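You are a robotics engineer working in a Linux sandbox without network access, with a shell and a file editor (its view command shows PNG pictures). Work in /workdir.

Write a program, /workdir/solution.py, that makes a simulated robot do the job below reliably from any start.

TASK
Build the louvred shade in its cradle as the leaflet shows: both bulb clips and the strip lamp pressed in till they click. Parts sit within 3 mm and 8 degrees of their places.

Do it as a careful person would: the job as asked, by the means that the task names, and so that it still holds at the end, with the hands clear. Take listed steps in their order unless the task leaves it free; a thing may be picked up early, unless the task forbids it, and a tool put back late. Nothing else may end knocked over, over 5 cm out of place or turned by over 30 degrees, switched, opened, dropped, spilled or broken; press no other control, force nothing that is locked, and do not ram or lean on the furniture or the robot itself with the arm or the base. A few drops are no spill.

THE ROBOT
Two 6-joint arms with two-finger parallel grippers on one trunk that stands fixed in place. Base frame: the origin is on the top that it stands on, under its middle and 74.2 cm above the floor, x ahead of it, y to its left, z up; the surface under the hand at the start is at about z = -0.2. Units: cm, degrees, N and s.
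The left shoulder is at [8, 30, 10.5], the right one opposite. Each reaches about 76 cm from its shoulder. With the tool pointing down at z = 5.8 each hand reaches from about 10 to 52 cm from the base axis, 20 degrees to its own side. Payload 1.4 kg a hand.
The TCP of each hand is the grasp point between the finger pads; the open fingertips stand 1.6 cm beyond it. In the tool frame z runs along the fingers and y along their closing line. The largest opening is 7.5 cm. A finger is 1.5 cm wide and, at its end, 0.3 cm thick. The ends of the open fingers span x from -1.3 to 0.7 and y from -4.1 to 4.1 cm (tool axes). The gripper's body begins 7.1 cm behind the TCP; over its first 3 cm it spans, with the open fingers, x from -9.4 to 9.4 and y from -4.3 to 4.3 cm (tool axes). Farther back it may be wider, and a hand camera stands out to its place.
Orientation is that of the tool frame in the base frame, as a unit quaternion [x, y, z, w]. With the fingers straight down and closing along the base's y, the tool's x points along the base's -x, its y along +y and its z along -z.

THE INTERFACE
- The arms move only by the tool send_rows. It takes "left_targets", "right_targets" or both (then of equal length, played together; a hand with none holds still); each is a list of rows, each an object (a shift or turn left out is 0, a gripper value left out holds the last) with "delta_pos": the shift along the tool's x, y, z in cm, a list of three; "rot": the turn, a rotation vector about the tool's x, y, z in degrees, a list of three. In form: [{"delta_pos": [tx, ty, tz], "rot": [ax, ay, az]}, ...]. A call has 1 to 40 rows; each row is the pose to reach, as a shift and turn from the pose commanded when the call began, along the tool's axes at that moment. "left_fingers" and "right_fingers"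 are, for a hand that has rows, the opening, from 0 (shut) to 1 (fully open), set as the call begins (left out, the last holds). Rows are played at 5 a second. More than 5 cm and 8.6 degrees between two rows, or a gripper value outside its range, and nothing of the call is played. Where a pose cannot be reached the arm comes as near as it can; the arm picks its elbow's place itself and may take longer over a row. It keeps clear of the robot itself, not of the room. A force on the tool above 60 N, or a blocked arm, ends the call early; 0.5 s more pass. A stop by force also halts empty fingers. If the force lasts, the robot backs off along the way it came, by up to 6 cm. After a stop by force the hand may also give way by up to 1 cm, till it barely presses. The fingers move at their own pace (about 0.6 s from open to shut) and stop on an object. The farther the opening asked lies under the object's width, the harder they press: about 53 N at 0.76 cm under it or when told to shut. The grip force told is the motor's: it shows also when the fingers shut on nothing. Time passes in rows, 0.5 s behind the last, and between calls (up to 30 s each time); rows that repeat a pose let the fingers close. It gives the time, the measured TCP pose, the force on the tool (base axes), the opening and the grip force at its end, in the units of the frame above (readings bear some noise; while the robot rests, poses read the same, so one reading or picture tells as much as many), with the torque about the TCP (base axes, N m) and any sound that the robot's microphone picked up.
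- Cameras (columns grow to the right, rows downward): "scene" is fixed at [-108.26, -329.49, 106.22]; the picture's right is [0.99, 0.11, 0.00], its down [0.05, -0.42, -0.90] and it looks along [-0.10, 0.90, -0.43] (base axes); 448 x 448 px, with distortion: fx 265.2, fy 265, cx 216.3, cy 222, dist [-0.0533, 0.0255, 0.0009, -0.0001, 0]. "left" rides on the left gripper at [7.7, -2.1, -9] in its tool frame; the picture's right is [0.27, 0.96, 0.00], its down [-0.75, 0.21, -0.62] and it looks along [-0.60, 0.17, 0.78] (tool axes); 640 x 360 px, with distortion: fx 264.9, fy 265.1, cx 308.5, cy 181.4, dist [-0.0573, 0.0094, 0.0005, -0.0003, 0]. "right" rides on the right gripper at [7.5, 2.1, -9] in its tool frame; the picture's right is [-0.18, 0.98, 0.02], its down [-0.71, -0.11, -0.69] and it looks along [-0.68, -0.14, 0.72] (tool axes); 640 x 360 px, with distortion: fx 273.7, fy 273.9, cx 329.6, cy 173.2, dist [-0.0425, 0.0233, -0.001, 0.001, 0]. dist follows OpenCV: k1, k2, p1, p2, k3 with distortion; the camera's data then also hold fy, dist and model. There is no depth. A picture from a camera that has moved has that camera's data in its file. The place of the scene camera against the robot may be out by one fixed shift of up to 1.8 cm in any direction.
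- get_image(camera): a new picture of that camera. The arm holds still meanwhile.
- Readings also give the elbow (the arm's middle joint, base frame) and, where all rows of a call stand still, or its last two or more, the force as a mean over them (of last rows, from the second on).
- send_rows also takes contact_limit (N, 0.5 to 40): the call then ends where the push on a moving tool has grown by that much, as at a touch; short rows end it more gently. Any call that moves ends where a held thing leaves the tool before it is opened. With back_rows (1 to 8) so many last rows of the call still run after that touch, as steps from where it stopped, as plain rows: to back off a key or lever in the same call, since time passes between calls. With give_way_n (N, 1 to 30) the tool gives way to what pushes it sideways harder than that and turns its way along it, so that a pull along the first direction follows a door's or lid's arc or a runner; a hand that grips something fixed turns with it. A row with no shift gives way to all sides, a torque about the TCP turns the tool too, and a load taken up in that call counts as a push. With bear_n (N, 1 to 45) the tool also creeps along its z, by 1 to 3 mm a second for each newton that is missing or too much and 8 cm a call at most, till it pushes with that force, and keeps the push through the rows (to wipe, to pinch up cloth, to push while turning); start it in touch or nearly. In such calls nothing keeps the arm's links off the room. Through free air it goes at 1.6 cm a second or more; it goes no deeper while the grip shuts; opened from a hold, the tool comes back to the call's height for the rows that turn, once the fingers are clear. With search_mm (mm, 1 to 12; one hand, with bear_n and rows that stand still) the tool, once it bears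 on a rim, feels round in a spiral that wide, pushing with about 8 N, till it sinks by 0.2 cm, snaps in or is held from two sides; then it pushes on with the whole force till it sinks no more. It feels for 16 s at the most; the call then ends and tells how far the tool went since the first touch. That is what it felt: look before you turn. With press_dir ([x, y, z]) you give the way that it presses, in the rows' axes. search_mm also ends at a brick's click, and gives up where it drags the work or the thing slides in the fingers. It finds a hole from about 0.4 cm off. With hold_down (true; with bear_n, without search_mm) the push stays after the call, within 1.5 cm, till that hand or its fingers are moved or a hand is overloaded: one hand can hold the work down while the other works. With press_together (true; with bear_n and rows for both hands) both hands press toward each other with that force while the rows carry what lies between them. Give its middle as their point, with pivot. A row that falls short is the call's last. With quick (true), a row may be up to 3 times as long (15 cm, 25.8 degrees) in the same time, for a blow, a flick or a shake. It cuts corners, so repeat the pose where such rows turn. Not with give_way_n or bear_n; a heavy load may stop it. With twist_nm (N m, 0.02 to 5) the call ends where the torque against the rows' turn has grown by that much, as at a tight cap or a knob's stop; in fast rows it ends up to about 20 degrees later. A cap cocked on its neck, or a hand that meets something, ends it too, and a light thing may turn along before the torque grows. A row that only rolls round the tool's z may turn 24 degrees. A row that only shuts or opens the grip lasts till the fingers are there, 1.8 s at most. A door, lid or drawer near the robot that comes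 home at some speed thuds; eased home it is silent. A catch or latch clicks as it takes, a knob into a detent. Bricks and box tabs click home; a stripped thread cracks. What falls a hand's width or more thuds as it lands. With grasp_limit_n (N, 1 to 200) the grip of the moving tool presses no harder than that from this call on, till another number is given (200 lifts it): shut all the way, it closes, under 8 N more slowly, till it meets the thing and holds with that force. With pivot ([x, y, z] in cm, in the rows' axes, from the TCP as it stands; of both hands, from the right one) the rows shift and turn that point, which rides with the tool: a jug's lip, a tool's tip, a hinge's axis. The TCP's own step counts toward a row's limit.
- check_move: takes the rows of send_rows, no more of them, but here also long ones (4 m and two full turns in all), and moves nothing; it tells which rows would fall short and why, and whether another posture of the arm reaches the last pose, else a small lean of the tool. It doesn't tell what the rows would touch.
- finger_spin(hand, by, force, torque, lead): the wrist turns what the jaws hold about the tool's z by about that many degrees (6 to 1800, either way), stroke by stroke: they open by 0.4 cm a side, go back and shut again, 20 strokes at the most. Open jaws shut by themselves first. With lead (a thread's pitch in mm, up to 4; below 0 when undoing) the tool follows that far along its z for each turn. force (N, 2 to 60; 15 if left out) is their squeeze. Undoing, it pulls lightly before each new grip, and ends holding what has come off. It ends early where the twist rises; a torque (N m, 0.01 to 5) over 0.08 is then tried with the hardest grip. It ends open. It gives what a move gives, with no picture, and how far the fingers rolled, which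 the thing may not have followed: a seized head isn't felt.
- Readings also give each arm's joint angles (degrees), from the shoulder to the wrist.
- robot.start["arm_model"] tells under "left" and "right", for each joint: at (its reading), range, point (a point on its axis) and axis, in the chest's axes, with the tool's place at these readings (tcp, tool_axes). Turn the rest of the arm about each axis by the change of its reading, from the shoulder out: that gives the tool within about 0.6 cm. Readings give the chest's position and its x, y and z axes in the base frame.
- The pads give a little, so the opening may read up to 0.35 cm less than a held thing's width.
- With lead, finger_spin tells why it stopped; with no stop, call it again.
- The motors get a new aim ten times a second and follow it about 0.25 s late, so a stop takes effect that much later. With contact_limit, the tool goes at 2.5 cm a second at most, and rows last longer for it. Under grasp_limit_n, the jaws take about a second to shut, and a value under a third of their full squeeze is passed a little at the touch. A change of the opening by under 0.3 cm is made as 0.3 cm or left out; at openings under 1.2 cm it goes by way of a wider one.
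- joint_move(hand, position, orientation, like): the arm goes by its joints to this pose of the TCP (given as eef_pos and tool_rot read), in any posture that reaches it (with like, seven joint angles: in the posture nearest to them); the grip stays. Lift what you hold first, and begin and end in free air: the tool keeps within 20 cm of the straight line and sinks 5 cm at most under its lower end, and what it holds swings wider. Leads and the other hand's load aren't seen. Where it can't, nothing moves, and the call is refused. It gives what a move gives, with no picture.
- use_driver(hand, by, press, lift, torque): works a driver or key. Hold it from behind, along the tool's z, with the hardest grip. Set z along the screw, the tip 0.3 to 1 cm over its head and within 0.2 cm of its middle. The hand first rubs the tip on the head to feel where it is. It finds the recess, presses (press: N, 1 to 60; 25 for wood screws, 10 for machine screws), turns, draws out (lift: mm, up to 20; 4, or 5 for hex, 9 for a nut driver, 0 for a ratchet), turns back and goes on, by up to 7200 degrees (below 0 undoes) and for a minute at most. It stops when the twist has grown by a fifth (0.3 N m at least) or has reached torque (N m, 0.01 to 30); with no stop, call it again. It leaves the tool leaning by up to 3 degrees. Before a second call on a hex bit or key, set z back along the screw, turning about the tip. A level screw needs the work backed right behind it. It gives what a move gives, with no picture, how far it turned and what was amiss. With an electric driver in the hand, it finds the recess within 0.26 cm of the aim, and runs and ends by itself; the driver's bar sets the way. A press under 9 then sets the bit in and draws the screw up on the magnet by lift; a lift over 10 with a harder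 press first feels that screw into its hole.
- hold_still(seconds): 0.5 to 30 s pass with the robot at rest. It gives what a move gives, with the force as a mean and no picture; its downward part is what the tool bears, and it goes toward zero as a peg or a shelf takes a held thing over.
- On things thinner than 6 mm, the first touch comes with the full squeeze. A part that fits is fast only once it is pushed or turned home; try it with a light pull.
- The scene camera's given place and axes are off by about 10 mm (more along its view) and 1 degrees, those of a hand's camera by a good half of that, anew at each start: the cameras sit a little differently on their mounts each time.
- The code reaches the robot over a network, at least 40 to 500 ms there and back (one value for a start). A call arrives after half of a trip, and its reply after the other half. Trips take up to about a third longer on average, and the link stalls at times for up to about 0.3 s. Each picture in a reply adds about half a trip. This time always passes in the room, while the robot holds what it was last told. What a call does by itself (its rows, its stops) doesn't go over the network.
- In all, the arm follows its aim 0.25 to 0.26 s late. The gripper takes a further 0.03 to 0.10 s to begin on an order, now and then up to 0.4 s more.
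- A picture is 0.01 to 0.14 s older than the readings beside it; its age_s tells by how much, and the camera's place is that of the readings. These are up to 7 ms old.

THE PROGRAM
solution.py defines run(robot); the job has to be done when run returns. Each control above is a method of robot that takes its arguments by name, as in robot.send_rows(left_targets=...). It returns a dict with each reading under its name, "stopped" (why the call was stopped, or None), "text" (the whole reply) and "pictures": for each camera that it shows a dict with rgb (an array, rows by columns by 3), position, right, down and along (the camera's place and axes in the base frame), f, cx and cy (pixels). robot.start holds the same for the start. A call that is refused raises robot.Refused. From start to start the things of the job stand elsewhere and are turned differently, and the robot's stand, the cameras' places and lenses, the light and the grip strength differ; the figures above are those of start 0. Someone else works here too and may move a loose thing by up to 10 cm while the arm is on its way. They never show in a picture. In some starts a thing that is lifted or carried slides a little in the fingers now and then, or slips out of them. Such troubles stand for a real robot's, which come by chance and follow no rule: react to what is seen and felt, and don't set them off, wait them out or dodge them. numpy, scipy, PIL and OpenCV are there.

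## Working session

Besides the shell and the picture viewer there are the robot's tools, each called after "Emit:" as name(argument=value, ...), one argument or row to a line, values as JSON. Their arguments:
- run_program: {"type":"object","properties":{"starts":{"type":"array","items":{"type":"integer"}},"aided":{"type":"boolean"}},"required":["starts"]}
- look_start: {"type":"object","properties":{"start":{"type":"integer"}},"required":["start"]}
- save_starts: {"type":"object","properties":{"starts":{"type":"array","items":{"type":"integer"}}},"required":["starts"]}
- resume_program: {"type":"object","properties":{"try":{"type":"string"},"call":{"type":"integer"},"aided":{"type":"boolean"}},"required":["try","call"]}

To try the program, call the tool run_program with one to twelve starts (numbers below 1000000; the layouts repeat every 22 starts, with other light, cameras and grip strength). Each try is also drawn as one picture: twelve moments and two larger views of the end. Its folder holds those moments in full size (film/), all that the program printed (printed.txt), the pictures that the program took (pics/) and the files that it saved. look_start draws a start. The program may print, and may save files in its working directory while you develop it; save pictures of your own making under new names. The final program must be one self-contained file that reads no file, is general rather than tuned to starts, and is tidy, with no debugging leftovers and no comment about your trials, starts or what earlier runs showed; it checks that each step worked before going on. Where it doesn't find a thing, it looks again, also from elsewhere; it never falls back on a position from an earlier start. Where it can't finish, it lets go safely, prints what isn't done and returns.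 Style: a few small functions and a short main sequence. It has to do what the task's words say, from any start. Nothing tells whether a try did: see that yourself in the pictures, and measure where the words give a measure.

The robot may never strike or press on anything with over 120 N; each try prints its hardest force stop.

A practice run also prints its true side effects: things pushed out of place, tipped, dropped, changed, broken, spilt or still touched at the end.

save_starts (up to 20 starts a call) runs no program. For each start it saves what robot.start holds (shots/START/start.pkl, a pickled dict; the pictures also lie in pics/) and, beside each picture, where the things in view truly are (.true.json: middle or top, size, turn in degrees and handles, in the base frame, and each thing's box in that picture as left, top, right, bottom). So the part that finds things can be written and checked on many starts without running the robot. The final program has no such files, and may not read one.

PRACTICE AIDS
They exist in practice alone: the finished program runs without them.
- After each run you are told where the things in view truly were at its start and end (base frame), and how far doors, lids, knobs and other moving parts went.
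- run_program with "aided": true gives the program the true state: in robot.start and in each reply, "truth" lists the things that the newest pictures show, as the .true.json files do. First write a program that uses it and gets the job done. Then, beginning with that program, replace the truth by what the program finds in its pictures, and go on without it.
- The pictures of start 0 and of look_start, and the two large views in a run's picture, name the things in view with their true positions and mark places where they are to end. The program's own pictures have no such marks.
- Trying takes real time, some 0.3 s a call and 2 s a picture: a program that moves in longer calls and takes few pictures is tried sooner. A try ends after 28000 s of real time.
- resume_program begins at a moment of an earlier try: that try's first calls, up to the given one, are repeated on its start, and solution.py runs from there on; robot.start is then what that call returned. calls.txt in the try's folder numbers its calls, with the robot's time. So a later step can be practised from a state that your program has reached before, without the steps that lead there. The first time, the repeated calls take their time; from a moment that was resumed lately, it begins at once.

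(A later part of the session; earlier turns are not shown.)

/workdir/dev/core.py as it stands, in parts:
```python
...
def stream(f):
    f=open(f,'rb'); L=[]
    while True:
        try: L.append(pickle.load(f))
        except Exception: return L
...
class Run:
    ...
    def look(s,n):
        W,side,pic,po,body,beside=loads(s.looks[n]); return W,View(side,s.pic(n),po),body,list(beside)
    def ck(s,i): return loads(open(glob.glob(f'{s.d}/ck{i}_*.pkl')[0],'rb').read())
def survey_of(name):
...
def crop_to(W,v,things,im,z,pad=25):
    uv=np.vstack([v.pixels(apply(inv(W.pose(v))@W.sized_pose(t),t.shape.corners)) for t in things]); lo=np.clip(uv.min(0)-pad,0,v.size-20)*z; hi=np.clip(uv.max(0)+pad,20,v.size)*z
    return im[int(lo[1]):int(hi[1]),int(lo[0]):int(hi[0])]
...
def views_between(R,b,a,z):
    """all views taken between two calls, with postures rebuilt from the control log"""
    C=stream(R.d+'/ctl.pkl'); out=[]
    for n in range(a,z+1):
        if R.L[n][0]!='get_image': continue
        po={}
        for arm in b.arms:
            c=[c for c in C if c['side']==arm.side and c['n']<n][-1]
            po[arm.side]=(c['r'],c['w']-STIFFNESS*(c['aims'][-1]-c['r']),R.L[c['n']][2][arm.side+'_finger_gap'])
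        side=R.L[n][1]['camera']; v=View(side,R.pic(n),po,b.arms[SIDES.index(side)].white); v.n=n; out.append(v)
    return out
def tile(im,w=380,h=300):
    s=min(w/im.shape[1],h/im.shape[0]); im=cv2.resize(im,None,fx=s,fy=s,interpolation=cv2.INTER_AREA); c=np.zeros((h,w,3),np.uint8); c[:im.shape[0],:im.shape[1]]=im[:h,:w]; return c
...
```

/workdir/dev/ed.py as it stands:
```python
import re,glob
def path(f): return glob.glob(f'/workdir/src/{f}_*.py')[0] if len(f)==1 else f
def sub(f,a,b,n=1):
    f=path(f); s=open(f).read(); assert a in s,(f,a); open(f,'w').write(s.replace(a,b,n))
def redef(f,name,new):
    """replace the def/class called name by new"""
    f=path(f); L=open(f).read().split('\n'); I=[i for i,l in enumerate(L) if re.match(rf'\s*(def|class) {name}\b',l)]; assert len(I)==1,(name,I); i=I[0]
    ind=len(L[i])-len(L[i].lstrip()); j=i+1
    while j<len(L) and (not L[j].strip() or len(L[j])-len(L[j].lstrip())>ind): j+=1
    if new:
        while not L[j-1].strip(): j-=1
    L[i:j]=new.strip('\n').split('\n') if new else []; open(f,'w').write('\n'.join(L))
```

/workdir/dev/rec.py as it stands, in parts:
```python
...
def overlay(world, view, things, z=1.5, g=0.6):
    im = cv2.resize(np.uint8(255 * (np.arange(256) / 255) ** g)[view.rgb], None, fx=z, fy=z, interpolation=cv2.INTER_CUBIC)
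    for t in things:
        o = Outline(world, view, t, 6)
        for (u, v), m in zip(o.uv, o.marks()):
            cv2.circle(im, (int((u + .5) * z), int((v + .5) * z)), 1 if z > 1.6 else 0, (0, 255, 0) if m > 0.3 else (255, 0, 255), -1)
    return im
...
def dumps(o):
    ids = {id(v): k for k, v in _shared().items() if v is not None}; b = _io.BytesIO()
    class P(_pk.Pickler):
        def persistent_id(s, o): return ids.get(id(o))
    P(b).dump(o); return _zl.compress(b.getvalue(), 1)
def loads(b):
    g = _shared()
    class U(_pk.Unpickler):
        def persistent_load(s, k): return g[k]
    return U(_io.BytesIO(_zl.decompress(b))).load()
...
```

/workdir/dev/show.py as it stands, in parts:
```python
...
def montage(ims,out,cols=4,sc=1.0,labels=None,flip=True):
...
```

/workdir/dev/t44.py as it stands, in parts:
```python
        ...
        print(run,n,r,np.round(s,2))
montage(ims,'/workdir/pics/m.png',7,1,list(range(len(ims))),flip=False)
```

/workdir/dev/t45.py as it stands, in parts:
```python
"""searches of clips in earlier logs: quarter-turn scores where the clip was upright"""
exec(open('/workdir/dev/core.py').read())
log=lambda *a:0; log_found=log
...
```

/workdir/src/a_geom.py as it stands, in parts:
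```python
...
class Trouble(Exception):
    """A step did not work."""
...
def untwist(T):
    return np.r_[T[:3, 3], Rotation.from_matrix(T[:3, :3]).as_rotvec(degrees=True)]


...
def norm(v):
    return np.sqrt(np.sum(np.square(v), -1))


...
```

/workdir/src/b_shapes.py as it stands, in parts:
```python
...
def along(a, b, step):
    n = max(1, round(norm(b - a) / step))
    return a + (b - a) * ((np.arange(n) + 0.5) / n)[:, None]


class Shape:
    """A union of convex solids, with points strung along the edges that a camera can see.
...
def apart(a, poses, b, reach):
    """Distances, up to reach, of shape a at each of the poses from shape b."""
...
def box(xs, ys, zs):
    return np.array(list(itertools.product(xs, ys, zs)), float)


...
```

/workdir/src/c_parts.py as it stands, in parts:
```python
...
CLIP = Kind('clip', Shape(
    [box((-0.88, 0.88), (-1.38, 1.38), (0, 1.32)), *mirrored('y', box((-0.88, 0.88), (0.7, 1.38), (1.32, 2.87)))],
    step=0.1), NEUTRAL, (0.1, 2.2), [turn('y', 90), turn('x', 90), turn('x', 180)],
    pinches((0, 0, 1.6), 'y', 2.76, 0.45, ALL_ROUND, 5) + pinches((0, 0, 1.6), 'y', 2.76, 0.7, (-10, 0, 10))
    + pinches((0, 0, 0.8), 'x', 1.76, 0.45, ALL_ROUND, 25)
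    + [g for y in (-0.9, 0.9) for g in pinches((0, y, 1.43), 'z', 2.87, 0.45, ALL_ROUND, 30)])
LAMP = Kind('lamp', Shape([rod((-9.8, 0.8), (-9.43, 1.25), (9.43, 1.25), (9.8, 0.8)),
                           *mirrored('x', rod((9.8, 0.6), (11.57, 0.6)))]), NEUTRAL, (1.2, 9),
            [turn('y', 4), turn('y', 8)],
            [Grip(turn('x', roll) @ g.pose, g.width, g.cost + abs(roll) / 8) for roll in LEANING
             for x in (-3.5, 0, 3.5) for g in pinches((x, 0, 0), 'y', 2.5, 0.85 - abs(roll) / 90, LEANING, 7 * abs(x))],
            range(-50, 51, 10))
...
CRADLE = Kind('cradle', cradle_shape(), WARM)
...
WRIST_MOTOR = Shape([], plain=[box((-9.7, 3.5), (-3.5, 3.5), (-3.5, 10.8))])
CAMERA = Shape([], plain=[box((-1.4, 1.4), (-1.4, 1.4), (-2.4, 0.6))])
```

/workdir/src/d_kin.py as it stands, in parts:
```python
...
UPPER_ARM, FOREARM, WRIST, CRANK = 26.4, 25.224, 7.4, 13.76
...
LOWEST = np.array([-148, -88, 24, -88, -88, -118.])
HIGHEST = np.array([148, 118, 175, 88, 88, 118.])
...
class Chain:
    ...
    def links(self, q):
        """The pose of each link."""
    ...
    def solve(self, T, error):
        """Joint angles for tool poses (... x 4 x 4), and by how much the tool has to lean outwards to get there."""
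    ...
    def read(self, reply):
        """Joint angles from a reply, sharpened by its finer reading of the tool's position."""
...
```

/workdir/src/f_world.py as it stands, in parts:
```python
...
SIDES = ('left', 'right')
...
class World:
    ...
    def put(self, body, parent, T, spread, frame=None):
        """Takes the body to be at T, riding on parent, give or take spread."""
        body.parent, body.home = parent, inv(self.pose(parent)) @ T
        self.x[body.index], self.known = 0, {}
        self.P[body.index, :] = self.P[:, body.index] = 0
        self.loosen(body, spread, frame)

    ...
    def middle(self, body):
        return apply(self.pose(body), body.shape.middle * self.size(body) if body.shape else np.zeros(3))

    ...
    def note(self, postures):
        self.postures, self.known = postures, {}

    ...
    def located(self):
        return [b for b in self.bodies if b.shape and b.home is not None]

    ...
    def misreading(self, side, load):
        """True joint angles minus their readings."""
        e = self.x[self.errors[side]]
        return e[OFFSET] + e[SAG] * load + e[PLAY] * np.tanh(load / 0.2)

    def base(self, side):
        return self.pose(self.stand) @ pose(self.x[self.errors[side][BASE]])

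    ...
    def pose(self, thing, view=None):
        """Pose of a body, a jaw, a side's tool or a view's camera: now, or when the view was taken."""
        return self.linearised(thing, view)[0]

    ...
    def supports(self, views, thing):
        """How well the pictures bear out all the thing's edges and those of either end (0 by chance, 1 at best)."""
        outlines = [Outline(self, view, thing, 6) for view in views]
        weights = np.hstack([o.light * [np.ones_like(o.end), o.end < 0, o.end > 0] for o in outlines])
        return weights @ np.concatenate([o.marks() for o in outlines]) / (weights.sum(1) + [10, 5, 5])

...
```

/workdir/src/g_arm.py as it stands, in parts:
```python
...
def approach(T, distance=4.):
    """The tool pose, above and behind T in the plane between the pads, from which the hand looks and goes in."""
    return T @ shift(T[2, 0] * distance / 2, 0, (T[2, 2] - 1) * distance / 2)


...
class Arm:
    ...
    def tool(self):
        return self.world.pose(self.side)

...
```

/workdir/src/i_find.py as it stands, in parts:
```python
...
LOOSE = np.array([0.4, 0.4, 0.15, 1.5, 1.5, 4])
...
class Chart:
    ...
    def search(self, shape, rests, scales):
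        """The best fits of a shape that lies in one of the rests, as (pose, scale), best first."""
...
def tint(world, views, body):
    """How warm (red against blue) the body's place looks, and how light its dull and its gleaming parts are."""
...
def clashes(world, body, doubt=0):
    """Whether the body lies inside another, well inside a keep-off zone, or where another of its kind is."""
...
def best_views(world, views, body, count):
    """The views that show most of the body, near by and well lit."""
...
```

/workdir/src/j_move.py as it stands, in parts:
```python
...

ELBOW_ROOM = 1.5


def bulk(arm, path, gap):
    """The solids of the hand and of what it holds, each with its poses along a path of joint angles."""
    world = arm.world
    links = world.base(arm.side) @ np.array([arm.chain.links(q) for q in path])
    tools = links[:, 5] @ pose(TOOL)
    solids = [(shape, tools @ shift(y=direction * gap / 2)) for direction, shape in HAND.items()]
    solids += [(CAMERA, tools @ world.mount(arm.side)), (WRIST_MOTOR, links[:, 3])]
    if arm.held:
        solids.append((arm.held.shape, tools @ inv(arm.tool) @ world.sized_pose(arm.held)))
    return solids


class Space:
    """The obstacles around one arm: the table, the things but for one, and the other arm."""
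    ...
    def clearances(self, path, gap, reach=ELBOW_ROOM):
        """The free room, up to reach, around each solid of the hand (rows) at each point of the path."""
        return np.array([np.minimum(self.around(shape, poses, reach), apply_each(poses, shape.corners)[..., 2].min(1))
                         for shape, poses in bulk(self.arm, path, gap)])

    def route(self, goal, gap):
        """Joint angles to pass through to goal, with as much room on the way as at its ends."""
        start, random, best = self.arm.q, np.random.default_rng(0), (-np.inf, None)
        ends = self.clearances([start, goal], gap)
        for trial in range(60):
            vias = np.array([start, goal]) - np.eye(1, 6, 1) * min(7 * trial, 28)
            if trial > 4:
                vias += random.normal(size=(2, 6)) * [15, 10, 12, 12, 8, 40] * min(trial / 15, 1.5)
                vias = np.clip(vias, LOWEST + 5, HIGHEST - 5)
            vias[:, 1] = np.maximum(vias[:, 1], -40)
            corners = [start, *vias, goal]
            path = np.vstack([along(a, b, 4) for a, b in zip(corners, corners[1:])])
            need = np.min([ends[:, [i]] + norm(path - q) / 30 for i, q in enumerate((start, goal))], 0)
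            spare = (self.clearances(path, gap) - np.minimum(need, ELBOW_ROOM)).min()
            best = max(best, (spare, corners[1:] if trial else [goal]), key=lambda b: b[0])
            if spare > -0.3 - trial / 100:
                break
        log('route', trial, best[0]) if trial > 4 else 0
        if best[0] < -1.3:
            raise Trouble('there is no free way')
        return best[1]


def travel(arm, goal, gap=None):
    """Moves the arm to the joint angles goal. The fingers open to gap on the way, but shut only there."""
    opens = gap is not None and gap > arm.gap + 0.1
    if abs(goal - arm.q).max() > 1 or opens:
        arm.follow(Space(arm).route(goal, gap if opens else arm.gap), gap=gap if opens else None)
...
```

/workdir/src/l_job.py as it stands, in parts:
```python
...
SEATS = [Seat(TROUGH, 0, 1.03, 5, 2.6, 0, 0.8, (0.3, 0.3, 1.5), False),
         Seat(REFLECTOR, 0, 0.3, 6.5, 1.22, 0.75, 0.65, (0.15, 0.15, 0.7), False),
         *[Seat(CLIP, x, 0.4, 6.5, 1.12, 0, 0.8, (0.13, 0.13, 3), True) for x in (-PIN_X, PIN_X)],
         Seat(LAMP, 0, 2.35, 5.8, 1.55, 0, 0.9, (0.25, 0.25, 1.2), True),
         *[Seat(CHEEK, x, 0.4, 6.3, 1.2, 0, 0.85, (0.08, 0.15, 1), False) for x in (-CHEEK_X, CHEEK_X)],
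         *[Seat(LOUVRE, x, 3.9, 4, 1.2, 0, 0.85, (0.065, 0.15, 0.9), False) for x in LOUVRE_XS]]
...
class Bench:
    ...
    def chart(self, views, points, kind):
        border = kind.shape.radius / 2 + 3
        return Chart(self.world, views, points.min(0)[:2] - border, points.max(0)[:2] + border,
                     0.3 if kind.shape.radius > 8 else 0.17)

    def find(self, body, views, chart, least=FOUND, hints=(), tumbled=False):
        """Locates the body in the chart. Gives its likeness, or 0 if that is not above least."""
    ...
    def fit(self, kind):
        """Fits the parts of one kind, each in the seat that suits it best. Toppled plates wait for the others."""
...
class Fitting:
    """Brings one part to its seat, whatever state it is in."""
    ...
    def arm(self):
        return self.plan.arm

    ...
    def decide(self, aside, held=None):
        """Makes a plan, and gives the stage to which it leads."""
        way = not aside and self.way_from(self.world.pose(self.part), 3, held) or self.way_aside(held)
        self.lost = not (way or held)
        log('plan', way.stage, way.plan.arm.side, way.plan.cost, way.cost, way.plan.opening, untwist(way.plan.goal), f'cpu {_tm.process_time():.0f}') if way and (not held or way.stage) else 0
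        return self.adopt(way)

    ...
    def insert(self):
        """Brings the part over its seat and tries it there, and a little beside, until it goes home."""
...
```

```bash
cd /workdir && for s in 173 175; do grep -B7 -A6 TROUBLE runs/037_start$s/log.txt | cut -c1-150; echo; done; grep -E "lamp|scan" runs/037_start172/log.txt | grep -v view | cut -c1-150 | head -30
```

```text
66 hemmed lamp 21.72 False
66 === 0 trough cpu 75
66 plan 0 left 17.63 17.63 2.30 [38.11 -4.01 1.04 0.0 -0.0 -86.9] cpu 75
69   view trough [0.01 -0.03 -0.07] -0.08 []
69 seen [-0.00 -0.00 -0.00 0.0 -0.0 0.0]
71   view trough [0.01 -0.00 -0.07] -0.08 []
73 grip [-0.15 0.04 0.06 0.1 -0.3 -0.2] 0.00 0.30
73 TROUBLE the fingers missed it
76 scan 6 [2.22 3.16 3.93]
89 find trough 0.46 0.38 [28.73 27.91 2.65]
89 plan 0 left 28.55 28.55 2.30 [38.11 -4.02 1.05 0.0 0.0 -86.9] cpu 82
91   view trough [0.45 0.41 0.37] []
91 seen [0.00 0.01 0.00 0.0 -0.0 0.0]
93   view trough [0.41 0.37 0.33] 0.25 []

71 hemmed lamp 15.12 False
71 === 0 trough cpu 71
71 plan 0 left 15.76 15.76 2.32 [37.14 9.00 1.12 0.0 0.0 44.8] cpu 71
73   view trough [0.01 -0.03 -0.08] -0.10 []
73 seen [0.00 0.00 0.00 -0.0 -0.0 0.0]
75   view trough [0.01 -0.03 -0.07] -0.10 []
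77 grip [0.14 -0.16 -0.07 0.3 0.2 -0.0] 0.00 0.32
77 TROUBLE the fingers missed it
80 scan 8 [2.81 3.05 3.88]
97 find trough 0.51 0.38 [50.56 28.05 2.99]
97 plan 0 left 24.85 24.85 2.32 [37.13 9.00 1.12 -0.0 0.0 -135.2] cpu 78
99   view trough [0.53 0.53 0.49] []
99 seen [-0.20 0.06 0.03 0.0 0.0 0.0]
101   view trough [0.54 0.50 0.47] []

66 scan 1 [0.16 2.28 5.59]
69 find lamp 0.16 0.27 [21.91 -38.04 2.01]
249 === 4 lamp cpu 102
249 scan 14 [0.96 1.94 3.04]
280 find lamp 0.18 0.27 [37.11 -7.17 4.11]
280 TROUBLE the lamp is not to be seen
280 scan 15 [0.72 1.84 3.10]
312 find lamp 0.22 0.27 [37.57 -7.37 4.15]
312 TROUBLE the lamp is not to be seen
312 scan 13 [0.74 1.63 2.87]
340 find lamp 0.39 0.27 [49.51 -4.78 2.01]
478 scan 4 [2.10 2.51 3.92]
552 scan 4 [2.10 2.51 3.92]
590 scan 4 [2.10 2.51 3.92]
653 scan 4 [2.10 2.51 3.93]
662 check lamp 4 [0.36 0.24] [-0.04 -0.01 0.09] T(0.00 0.00 0.14 y0 t8)
```

```bash
cd /workdir && cat src/d_kin.py | sed -n 1,50p | cut -c1-150; cat > dev/t46.py <<'EOF'
exec(open('/workdir/dev/core.py').read())
log=lambda *a:print(*a); log_found=lambda *a:0
class _tm: process_time=time.process_time
np.set_printoptions(precision=1,suppress=True,linewidth=170)
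R=Run('037_start169'); b=R.ck(3); W=b.world
C=stream(R.d+'/ctl.pkl')
for c in C:
    if 193<=c['n']<=199: print(c['n'],c['side'],c['r'])
part=[p for p in b.parts[2:4] if p.parent is None][0]
views=views_between(R,b,197,215); part.home=None
b.find(part,views,b.chart(views,np.array([[-8,-15,0],[4,-3,0]]),CLIP))
print(W.middle(part),untwist(W.pose(part)))
def at(a,q,gap):
    a.reading=q-a.world.misreading(a.side,a.torque); a.gap=gap; a.world.note({**a.world.postures,a.side:(a.reading,a.torque,gap)})
for a in b.arms: at(a,a.rest,0)
f=Fitting(b,part,SEATS[3]); f.decide(False); a=f.arm
q=a.solve(approach(W.pose(part)@f.plan.take))[0]; print('goal',q,'rest',a.rest)
path=along(a.rest,q,10); print(Space(a).clearances(path,5))
pickle.dump(dumps((b,part)),open('/tmp/b169.pkl','wb'))
EOF
python dev/t46.py; grep -l "forearm\|elbow\|upper arm" runs/0[23]*/log.txt | head -20;  grep -h "leant" runs/0[23]*/log.txt | grep -v "head pan" | sed 's/^[0-9]* *//; s/up to.*//' | sort | uniq -c
```

```text
# ---------------------------------------------------------------- kinematics

UPPER_ARM, FOREARM, WRIST, CRANK = 26.4, 25.224, 7.4, 13.76
TOOL = np.array([4.4, 0, 16.63])
LINKS = [((0, 0, 0), 'z', 0), ((2, 0, 0), 'y', 0), ((0, 0, UPPER_ARM), 'y', -CRANK),
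         ((0, 0, FOREARM), 'y', CRANK), ((0, 0, WRIST), 'x', 0), ((0, 0, 0), 'z', 0)]
MASSES = np.array([0, 1.4, 1.0, 0.45, 0.4, 0.7])
MASS_CENTRES = np.array([0, 13, 12, 6, 1, 7.])
LOWEST = np.array([-148, -88, 24, -88, -88, -118.])
HIGHEST = np.array([148, 118, 175, 88, 88, 118.])
LEANS = np.radians([0, 1, 2, 3, 4, 6, 8, 11, 15, 30])
STIFFNESS = np.radians([80, 80, 80, 10, 10, 10])    # N m per degree


class Chain:
    """The joints of one arm, with the same sense of turning for both arms."""

    def __init__(self, side):
        self.side = side
        self.sign = 1 if side == 'right' else -1
        self.base = np.array([6, -30 * self.sign, 10.5])

    def links(self, q):
        """The pose of each link."""
        frames, T = [], pose(self.base)
        for (offset, axis, bias), angle in zip(LINKS, q):
            step = turn(axis, angle + bias)
            step[:3, 3] = offset
            T = T @ step
            frames.append(T)
        return np.array(frames)

    def tool(self, q):
        return self.links(q)[-1] @ pose(TOOL)

    def screws(self, q, about=np.zeros(3)):
        """Per joint, the shift of the point `about` and the turn that one degree gives (6 x 6)."""
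        frames = self.links(q)
        axes = frames[range(6), :3, ['xyz'.index(axis) for _, axis, _ in LINKS]]
        return np.c_[np.radians(cross(axes, about - frames[:, :3, 3])), axes].T

    def weight(self, q):
        """The torque of the arm's own weight on each joint (N m)."""
        frames = self.links(q)
        force = np.outer(MASSES, [0, 0, -9.81])
        centre = frames[:, :3, 3] + frames[:, :3, 2] * MASS_CENTRES[:, None]
        wrench = np.cumsum(np.c_[np.degrees(force), cross(centre, force)][::-1], 0)[::-1]
        return np.sum(wrench * self.screws(q).T, 1) / 100

    def solve(self, T, error):
193 right [ -9.4 -25.  119.4  70.6   0.6 -47. ]
194 right [ -9.6 -25.  119.4  70.6   0.6 -47. ]
195 left [-68.   30.8  98.3  47.8  40.5 -95.9]
198 left [-64.4 -15.5  59.1  79.2   1.4 104.5]
199 left [-64.3 -15.5  58.9  79.2   1.4 104.5]
[-2.4 -9.1  0.9] [ -3.8  -9.7   0.9 -18.4  88.6  18.4]
plan 2 right 87.12995552208552 87.12995552208552 4.995699282059562 [13.   7.5  0.9  0.  90.   0. ] cpu 6
goal [128.9 -41.1 153.3  34.9  24.1  33.5] rest [-10. -25. 120.  70.   0. -50.]
[[ 1.5  1.5  1.5  1.5  1.5  1.5  1.5  1.5  1.5  1.5  1.5  1.5  1.5  0.  -0.6  0.2  1.5]
 [ 1.5  1.5  1.5  1.5  1.5  1.5  1.5  1.5  1.5  1.5  1.5  1.5  1.5  1.5  1.5  1.5  1.5]
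 [ 1.5  1.5  1.5  1.5  1.5  1.5  1.5  1.5  1.5  1.5  1.5  1.5  1.5 -0.2 -0.5  0.6  1.5]
 [ 1.5  1.5  1.5  1.5  1.5  1.   0.1 -0.8 -1.3 -1.8 -1.8 -1.5 -0.7  0.3  1.   1.5  1.5]
 [ 1.5  1.5  1.5  1.5  1.5  1.5  1.5  1.5  1.5  1.5  1.5  1.5 -0.3 -0.1  0.2  0.5  1.5]]
runs/037_start169/log.txt
      1 TEXT the left forearm leant on something, 
```

```bash
cd /workdir && cat > dev/t47.py <<'EOF'
exec(open('/workdir/dev/core.py').read())
np.set_printoptions(precision=1,suppress=True,linewidth=170)
FORE=Shape([],plain=[box((-3,3),(-3,3),(-3,FOREARM))])
def cl(b,a,qs):
    sp=Space(a); P=b.world.base(a.side)@np.array([a.chain.links(q)[2] for q in qs])
    names=[o.kind.name for o in b.world.located() if o.parent not in SIDES]+['idle']
    D=np.array([apart(FORE,back@P,o,4) for o,back in sp.obstacles]); i,j=np.unravel_index(D.argmin(),D.shape); return D[i,j],names[i],qs[j]
for r in sorted(glob.glob('/workdir/runs/037_*')+glob.glob('/workdir/runs/028_*')):
    R=Run(os.path.basename(r)); b=R.ck(0); out=[]
    for c in stream(R.d+'/ctl.pkl'):
        a=b.arms[SIDES.index(c['side'])]; A=np.array(c['aims'])
        if np.ptp(A,axis=0).max()<8: continue
        qs=np.vstack([along(x,y,8) for x,y in zip(A,A[1:])]); out.append((*cl(b,a,qs),c['n'],c['side']))
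    out.sort(key=lambda o:o[0]); print(os.path.basename(r),[(round(o[0],1),o[1],o[3],o[4][0],*o[2][:3].round()) for o in out[:2] if o[0]<2.5],flush=True)
EOF
timeout 550 python dev/t47.py | sed 's/np.float[0-9]*//g'
```

```text
028_start111 []
028_start112 []
028_start119 [((2.0), 'feet', 194, 'l', (-82.0), (25.0), (91.0))]
028_start121 []
028_start122 []
028_start125 []
028_start126 []
028_start127 []
028_start128 []
028_start73 []
037_start165 []
037_start166 []
037_start167 []
037_start168 []
037_start169 [((-1.2), 'wall', 198, 'l', (-77.0), (-39.0), (63.0)), ((1.5), 'feet', 176, 'r', (83.0), (26.0), (78.0))]
037_start170 []
037_start171 []
037_start172 [((2.1), 'feet', 220, 'l', (-83.0), (7.0), (129.0)), ((2.5), 'feet', 223, 'l', (-82.0), (3.0), (130.0))]
037_start173 [((-1.5), 'feet', 158, 'l', (-89.0), (32.0), (90.0)), ((-1.2), 'feet', 161, 'l', (-88.0), (28.0), (91.0))]
037_start174 [((2.1), 'feet', 132, 'l', (-82.0), (17.0), (112.0))]
037_start175 [((2.4), 'feet', 414, 'l', (-81.0), (17.0), (92.0))]
```

```bash
cd /workdir && python - <<'EOF'
import sys; sys.path.insert(0,'dev')
from ed import *
sub('c','''CAMERA = Shape(''','''LOWER_ARM = Shape([], plain=[box((-3, 3), (-3, 3), (-3, FOREARM))])
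CAMERA = Shape(''')
sub('c','(-3, FOREARM))','(-3, 25))')
sub('j','''(WRIST_MOTOR, links[:, 3])]''','''(WRIST_MOTOR, links[:, 3]), (LOWER_ARM, links[:, 2])]''')
sub('j','The solids of the hand and of what it holds,','The solids of the hand, the lower arm and what is held,')
redef('j','route','''    def route(self, goal, gap):
        """Joint angles to pass through to goal, with as much room on the way as at its ends.

        It tries ever higher arcs, then random detours, then changes to the best of these.
        """
        start, random, best = self.arm.q, np.random.default_rng(0), (-np.inf, None)
        ends = self.clearances([start, goal], gap)
        for trial in range(400):
            vias = np.linspace(start, goal, 3) - np.eye(1, 6, 1) * min(7 * trial, 28) if trial < 50 else best[1]
            if trial > 4:
                sizes = min(trial / 15, 1.5) if trial < 50 else random.choice([0, 0.3, 1], (3, 1))
                vias = vias + random.normal(size=(3, 6)) * [15, 10, 12, 12, 8, 40] * sizes
                vias = np.clip(vias, LOWEST + 5, np.minimum(HIGHEST - 5, 155))
            vias[:, 1] = np.maximum(vias[:, 1], -40)
            corners = [start, *vias, goal]
            path = np.vstack([along(a, b, 4) for a, b in zip(corners, corners[1:])])
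            need = np.min([ends[:, [i]] + norm(path - q) / 30 for i, q in enumerate((start, goal))], 0)
            spare = (self.clearances(path, gap) - np.minimum(need, ELBOW_ROOM)).min()
            best = max(best, (spare, vias), key=lambda b: b[0])
            if best[0] > -0.3 - min(trial, 60) / 100:
                break
        log('route', trial, best[0]) if trial > 4 else 0
        if best[0] < -1.3:
            self.arm.snags.append(self.arm.chain.tool(goal))
            raise Trouble('there is no free way')
        return [*best[1], goal] if trial else [goal]
''')
EOF
cat > dev/t48.py <<'EOF'
exec(open('/workdir/dev/core.py').read())
log=lambda *a:print(*a,end=' '); log_found=lambda *a:0
class _tm: process_time=time.process_time
np.set_printoptions(precision=0,suppress=True,linewidth=170)
b,part=loads(pickle.load(open('/tmp/b169.pkl','rb'))); W=b.world
def at(a,q,gap):
    a.reading=q-a.world.misreading(a.side,a.torque); a.gap=gap; a.world.note({**a.world.postures,a.side:(a.reading,a.torque,gap)})
f=Fitting(b,part,SEATS[3]); f.decide(False); a=f.arm
q=a.solve(approach(W.pose(part)@f.plan.take))[0]
for c in stream('/workdir/runs/037_start169/ctl.pkl'):
    if c['n']>200 and c['side']=='right':
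        at(a,c['r'],0); t=time.process_time()
        try: print(np.array(Space(a).route(q,5))[:3].ravel(),end=' ')
        except Trouble as e: print(e,end=' ')
        print(round(time.process_time()-t,1))
EOF
python dev/t48.py
```

```text
plan 2 right 87.12995552208552 87.12995552208552 4.995699282059562 [13.  7.  1.  0. 90.  0.] cpu 4 route 24 -0.5042575597763062 [ 77. -40. 104.  55.   7. -89. 125. -40. 103.  83.  12. -80. 143. -40. 147.  39.  34.  93.] 0.5
route 14 -0.3876323699951172 [ 70. -40. 128.  81.  -6.   7. 126. -40. 142.  59.  16.  62. 137. -40. 137.  46.  10.  25.] 0.2
route 52 -0.8129009914094203 [ 24.  -7. 123.  83. -43. 113.  74. -40. 155.  46.  -5.  47. 112. -40. 155.  41.  -4.  94.] 1.3
route 399 -1.026111125946045 [ 43. -35.  90.  81. -21.  86.  47. -27. 122.  45.   8.  48.  65. -39. 149.  64.  25.  85.] 8.6
route 24 0.0 [ 47. -40. 116.  54. -17.  84. 109. -40. 110.  83.  -0.   6. 143. -40. 147.  39.  34.  93.] 0.4
route 62 -0.7338752746582031 [  7. -40. 105.  78.   0.  51.  84. -40. 121.  54.  22.   2. 124. -40. 151.  61.  36.  93.] 1.4
route 399 -1.73768949508667 there is no free way 11.7
```

```bash
cd /workdir && python - <<'EOF'
import sys; sys.path.insert(0,'dev')
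from ed import *
redef('j','route','''    def route(self, goal, gap):
        """Joint angles to pass through to goal, with as much room on the way as at its ends.

        It tries ever higher arcs, then random detours, then changes to the best of these.
        """
        start, random, best = self.arm.q, np.random.default_rng(len(self.arm.snags)), None
        ends = self.clearances([start, goal], gap)
        for trial in range(400):
            vias = np.linspace(start, goal, 3) - np.eye(1, 6, 1) * min(7 * trial, 28) if trial < 60 else best.vias
            if trial > 4:
                sizes = min(trial / 15, 1.5) if trial < 60 else random.choice([0, 0.3, 1], (3, 1))
                vias = vias + random.normal(size=(3, 6)) * [15, 10, 12, 12, 8, 40] * sizes
                vias = np.clip(vias, LOWEST + 5, np.minimum(HIGHEST - 5, 155))
            vias[:, 1] = np.maximum(vias[:, 1], -40)
            corners = [start, *vias, goal]
            path = np.vstack([along(a, b, 4) for a, b in zip(corners, corners[1:])])
            need = np.min([ends[:, [i]] + norm(path - q) / 30 for i, q in enumerate((start, goal))], 0)
            lack = np.maximum(np.minimum(need, ELBOW_ROOM) - self.clearances(path, gap), 0)
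            if lack.max() < 0.3 + min(trial, 60) / 100:
                log('route', trial, lack.max()) if trial > 4 else 0
                return [*vias, goal] if trial else [goal]
            if not best or np.sum(lack ** 4) < np.sum(best.lack ** 4):
                best = Route(vias, lack)
        log('route', trial, best.lack.max())
        if best.lack.max() > 1.3:
            self.arm.snags.append(self.arm.chain.tool(goal))
            raise Trouble('there is no free way')
        return [*best.vias, goal]
''')
sub('j','''ELBOW_ROOM = 1.5
''','''ELBOW_ROOM = 1.5
Route = collections.namedtuple('Route', 'vias lack')
''')
EOF
python dev/t48.py | cut -c1-150; cat > dev/t49.py <<'EOF'
exec(open('/workdir/dev/core.py').read())
log=lambda *a:print(*a); log_found=lambda *a:0
np.set_printoptions(precision=2,suppress=True,linewidth=170)
R,b,views,th=survey_of('037_start172'); W=b.world; lamp=b.parts[4]
W2,v,l2,_=R.look([n for n in R.looks if n>340][0]); T=W2.pose(l2); print(untwist(T))
ch=b.chart(views,b.area,CRADLE); G=ch.search(lamp.shape,LAMP.rests,[W.scale])
for i,(g,s) in enumerate(G):
    if norm(g[:2,3]-T[:2,3])<6 and abs(g[:,0]@T[:,0])>.97: print(i,untwist(g))
W.put(lamp,None,T,LOOSE); near=best_views(W,views,lamp,7); print(tint(W,near,lamp),clashes(W,lamp)); W.fit(near,[lamp]); print(W.supports(near,lamp),tint(W,near,lamp),clashes(W,lamp),untwist(W.pose(lamp)))
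print([tint(W,[x],lamp) for x in near])
montage([tile(crop_to(W,x,[lamp],overlay(W,x,[lamp],2),2)) for x in near],'/workdir/pics/m.png',4,1,[x.n for x in near],flip=False)
EOF
python dev/t49.py | sed 's/np.float[0-9]*//g' | cut -c1-600
```

```text
plan 2 right 87.12995552208552 87.12995552208552 4.995699282059562 [13.  7.  1.  0. 90.  0.] cpu 4 route 24 0.5042575597763062 [ 77. -40. 104.  55.   
route 14 0.3876323699951172 [ 70. -40. 128.  81.  -6.   7. 126. -40. 142.  59.  16.  62. 137. -40. 137.  46.  10.  25.] 0.2
route 62 0.8575071096420288 [ 24.  -7. 123.  83. -43. 113.  74. -40. 155.  46.  -5.  47. 115. -40. 148.  45.  -4. 113.] 1.6
route 399 1.5248537063598633 there is no free way 11.9
route 60 0.4553346633911133 [  7. -40. 120.  77. -16. 100.  49. -37. 139.  65.   5.  94. 142. -40. 152.  45.  26.  44.] 1.5
route 60 0.7124419212341309 [ 24. -27.  85.  82.   2. -17.  81. -37. 129.  79.  -7. 113. 122. -40. 151.  49.   7.  33.] 1.5
route 62 0.7457441091537476 [ 52.   4.  53.  82.  10.  -3.  74. -40. 107.  79. -23. 109. 122. -40. 151.  49.   7.  33.] 2.1
[49.37 -4.83  2.19  4.04  3.5  87.45]
78 [49.21 -5.1   2.22  0.    0.   87.64]
201 [48.61 -6.9   1.26  0.    0.   87.64]
205 [44.71 -4.5   1.26  0.    0.   87.64]
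257 [48.61 -8.4   1.26  0.    0.   87.64]
280 [48.61 -9.9   1.26  0.    0.   87.64]
302 [ 49.51   0.9    2.57   6.73   6.02 -96.2 ]
307 [48.91 -2.1   1.26  0.    0.   87.64]
319 [46.21 -5.1   2.22  0.    0.   91.01]
332 [46.51 -2.1   2.22  0.    0.   87.64]
((-0.018959267912530366), (2.250984520396812), (2.5974131496947606)) False
[0.58 0.48 0.61] ((-0.018619565684760666), (2.27059649971733), (2.6008496754095183)) False [49.39 -4.87  2.02  2.16  2.08 87.56]
[((-0.01674221035859067), (2.2714105645934226), (2.3796012493428997)), ((-0.01971444004394974), (2.6156707956957352), (2.6673318290736585)), ((-0.008996778770398405), (1.5759244611296264), (1.8021475532551317)), ((-0.015969449928472566), (2.6861199587303344), (2.7429069558055983)), ((-0.026853965439692616), (1.8123924715414728), (2.4925159770532956)), ((-0.021189668932759278), (2.4448202207887237), (2.4937477609727923)), ((-0.021227545224206393), (2.303136563818796), (2.4588272968414597))]
```

View /workdir/pics/m.png

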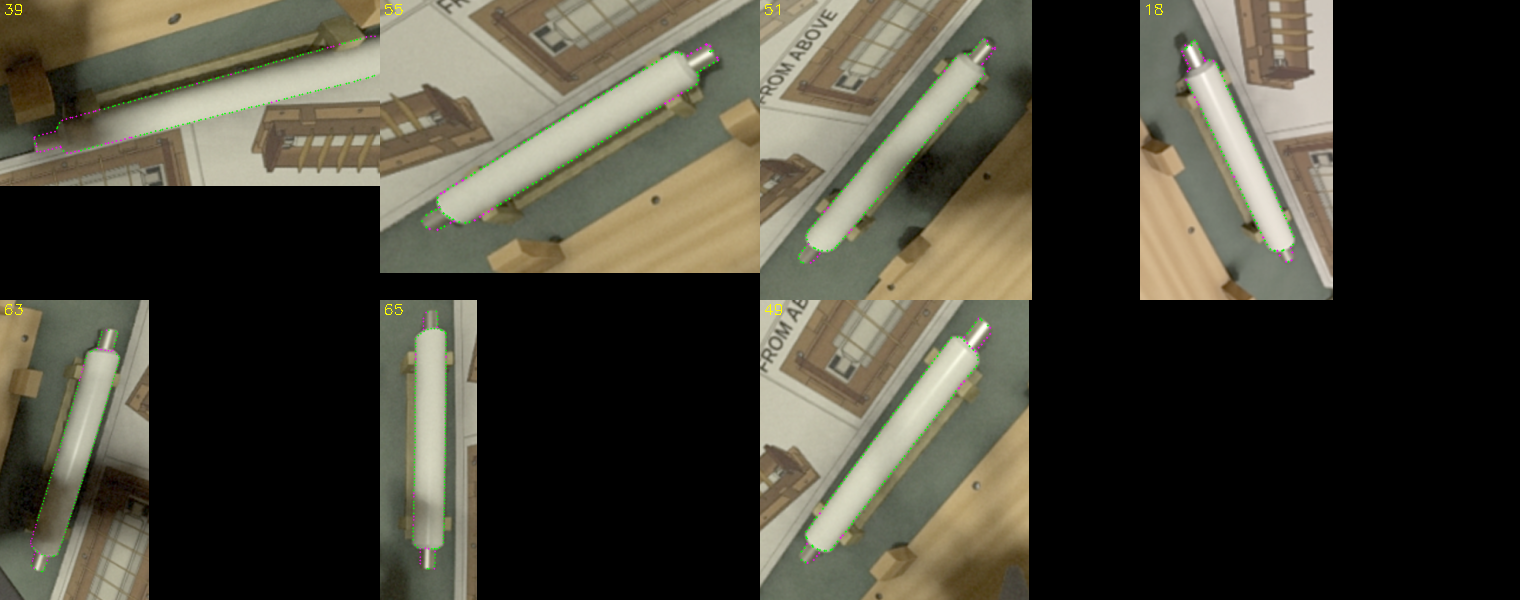

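```bash
cd /workdir && cat > dev/t50.py <<'EOF'
exec(open('/workdir/dev/core.py').read())
out={}
for r in sorted(glob.glob('/workdir/runs/0[123]*_start*')):
    try: b=Run(os.path.basename(r)).ck(0); W=b.world; l=b.parts[4]; T=W.pose(l)
    except Exception: continue
    out[int(r.split('start')[-1])]=(round(float(T[2,3]/W.scale),1),round(float(abs(np.degrees(np.arcsin(T[2,0])))),1))
print(sorted(out.values())); print([(R[2,3].round(1),np.degrees(np.arcsin(R[2,0])).round(1)) for R in LAMP.rests])
EOF
python dev/t50.py | sed 's/np.float[0-9]*//g'
```

```text
[(0.9, 0.1), (1.0, 0.0), (1.0, 0.1), (1.0, 0.3), (1.0, 0.3), (1.1, 0.2), (1.8, 0.2), (1.8, 0.5), (1.9, 0.0), (1.9, 0.0), (1.9, 0.0), (1.9, 0.1), (1.9, 0.1), (1.9, 0.2), (1.9, 0.2), (1.9, 0.2), (1.9, 0.2), (1.9, 0.3), (1.9, 0.3), (1.9, 0.5), (1.9, 0.8), (2.0, 0.0), (2.0, 0.0), (2.0, 0.0), (2.0, 0.1), (2.0, 0.1), (2.0, 0.1), (2.0, 0.1), (2.0, 0.1), (2.0, 0.1), (2.0, 0.1), (2.0, 0.1), (2.0, 0.1), (2.0, 0.1), (2.0, 0.2), (2.0, 0.2), (2.0, 0.2), (2.0, 0.2), (2.0, 0.2), (2.0, 0.2), (2.0, 0.2), (2.0, 0.3), (2.0, 0.3), (2.0, 0.3), (2.0, 0.3), (2.0, 0.3), (2.0, 0.4), (2.0, 0.4), (2.0, 0.4), (2.0, 0.4), (2.0, 0.5), (2.0, 0.5), (2.0, 0.5), (2.1, 0.0), (2.1, 0.1), (2.1, 0.1), (2.1, 0.1), (2.1, 0.1), (2.1, 0.1), (2.1, 0.2), (2.1, 0.2), (2.1, 0.2), (2.1, 0.2), (2.1, 0.3), (2.1, 0.5), (2.1, 0.5), (2.1, 1.2), (2.1, 1.7)]
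[((1.2), (0.0)), ((1.9), (-4.0)), ((2.6), (-8.0)), ((2.2), (0.0))]
```

```bash
cd /workdir && ls && wc -l src/*.py && ls dev bak | head -120
```

```text
bak
dev
pics
runs
shots
solution.py
src
start0
    81 src/a_geom.py
   128 src/b_shapes.py
   118 src/c_parts.py
    76 src/d_kin.py
    62 src/e_view.py
   281 src/f_world.py
   214 src/g_arm.py
    80 src/h_calib.py
   257 src/i_find.py
   118 src/j_move.py
    96 src/k_plan.py
   593 src/l_job.py
    13 src/m_main.py
  2117 total
bak:
solution_034.py
src_018
src_025
src_026
src_027
src_031
src_033
src_034
src_037

dev:
base0.py
build.py
cal5.pkl
cams0.pkl
core.py
ctl.py
ctl2.py
ed.py
ev.py
fake.py
geo.py
l
lay.py
leaf.py
mask0.pkl
match0.pkl
mont.py
orth.py
ortho.py
p
par.pkl
par1.pkl
params.py
pfit.py
plan1.py
q
rec.py
s1.py
s2.py
s3.py
s4.py
s5.py
sfm1.py
sfm2.py
sfm3.py
show.py
state1.pkl
t1.py
t10.py
t11.py
t12.py
t13.py
t14.py
t15.py
t16.py
t17.py
t18.py
t19.py
t2.py
t20.py
t21.py
t22.py
t23.py
t24.py
t25.py
t26.py
t27.py
t28.py
t29.py
t3.py
t30.py
t31.py
t32.py
t33.py
t34.py
t35.py
t36.py
t37.py
t38.py
t39.py
t4.py
t40.py
t41.py
t42.py
t43.py
t44.py
t45.py
t46.py
t47.py
t48.py
t49.py
t5.py
t50.py
t6.py
t7.py
t8.py
t9.py
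tr.py
v.py
w.py
x1.py
x_drop.py
x_env.py
x_probe2.py
x_settle.py
x_side.py
```

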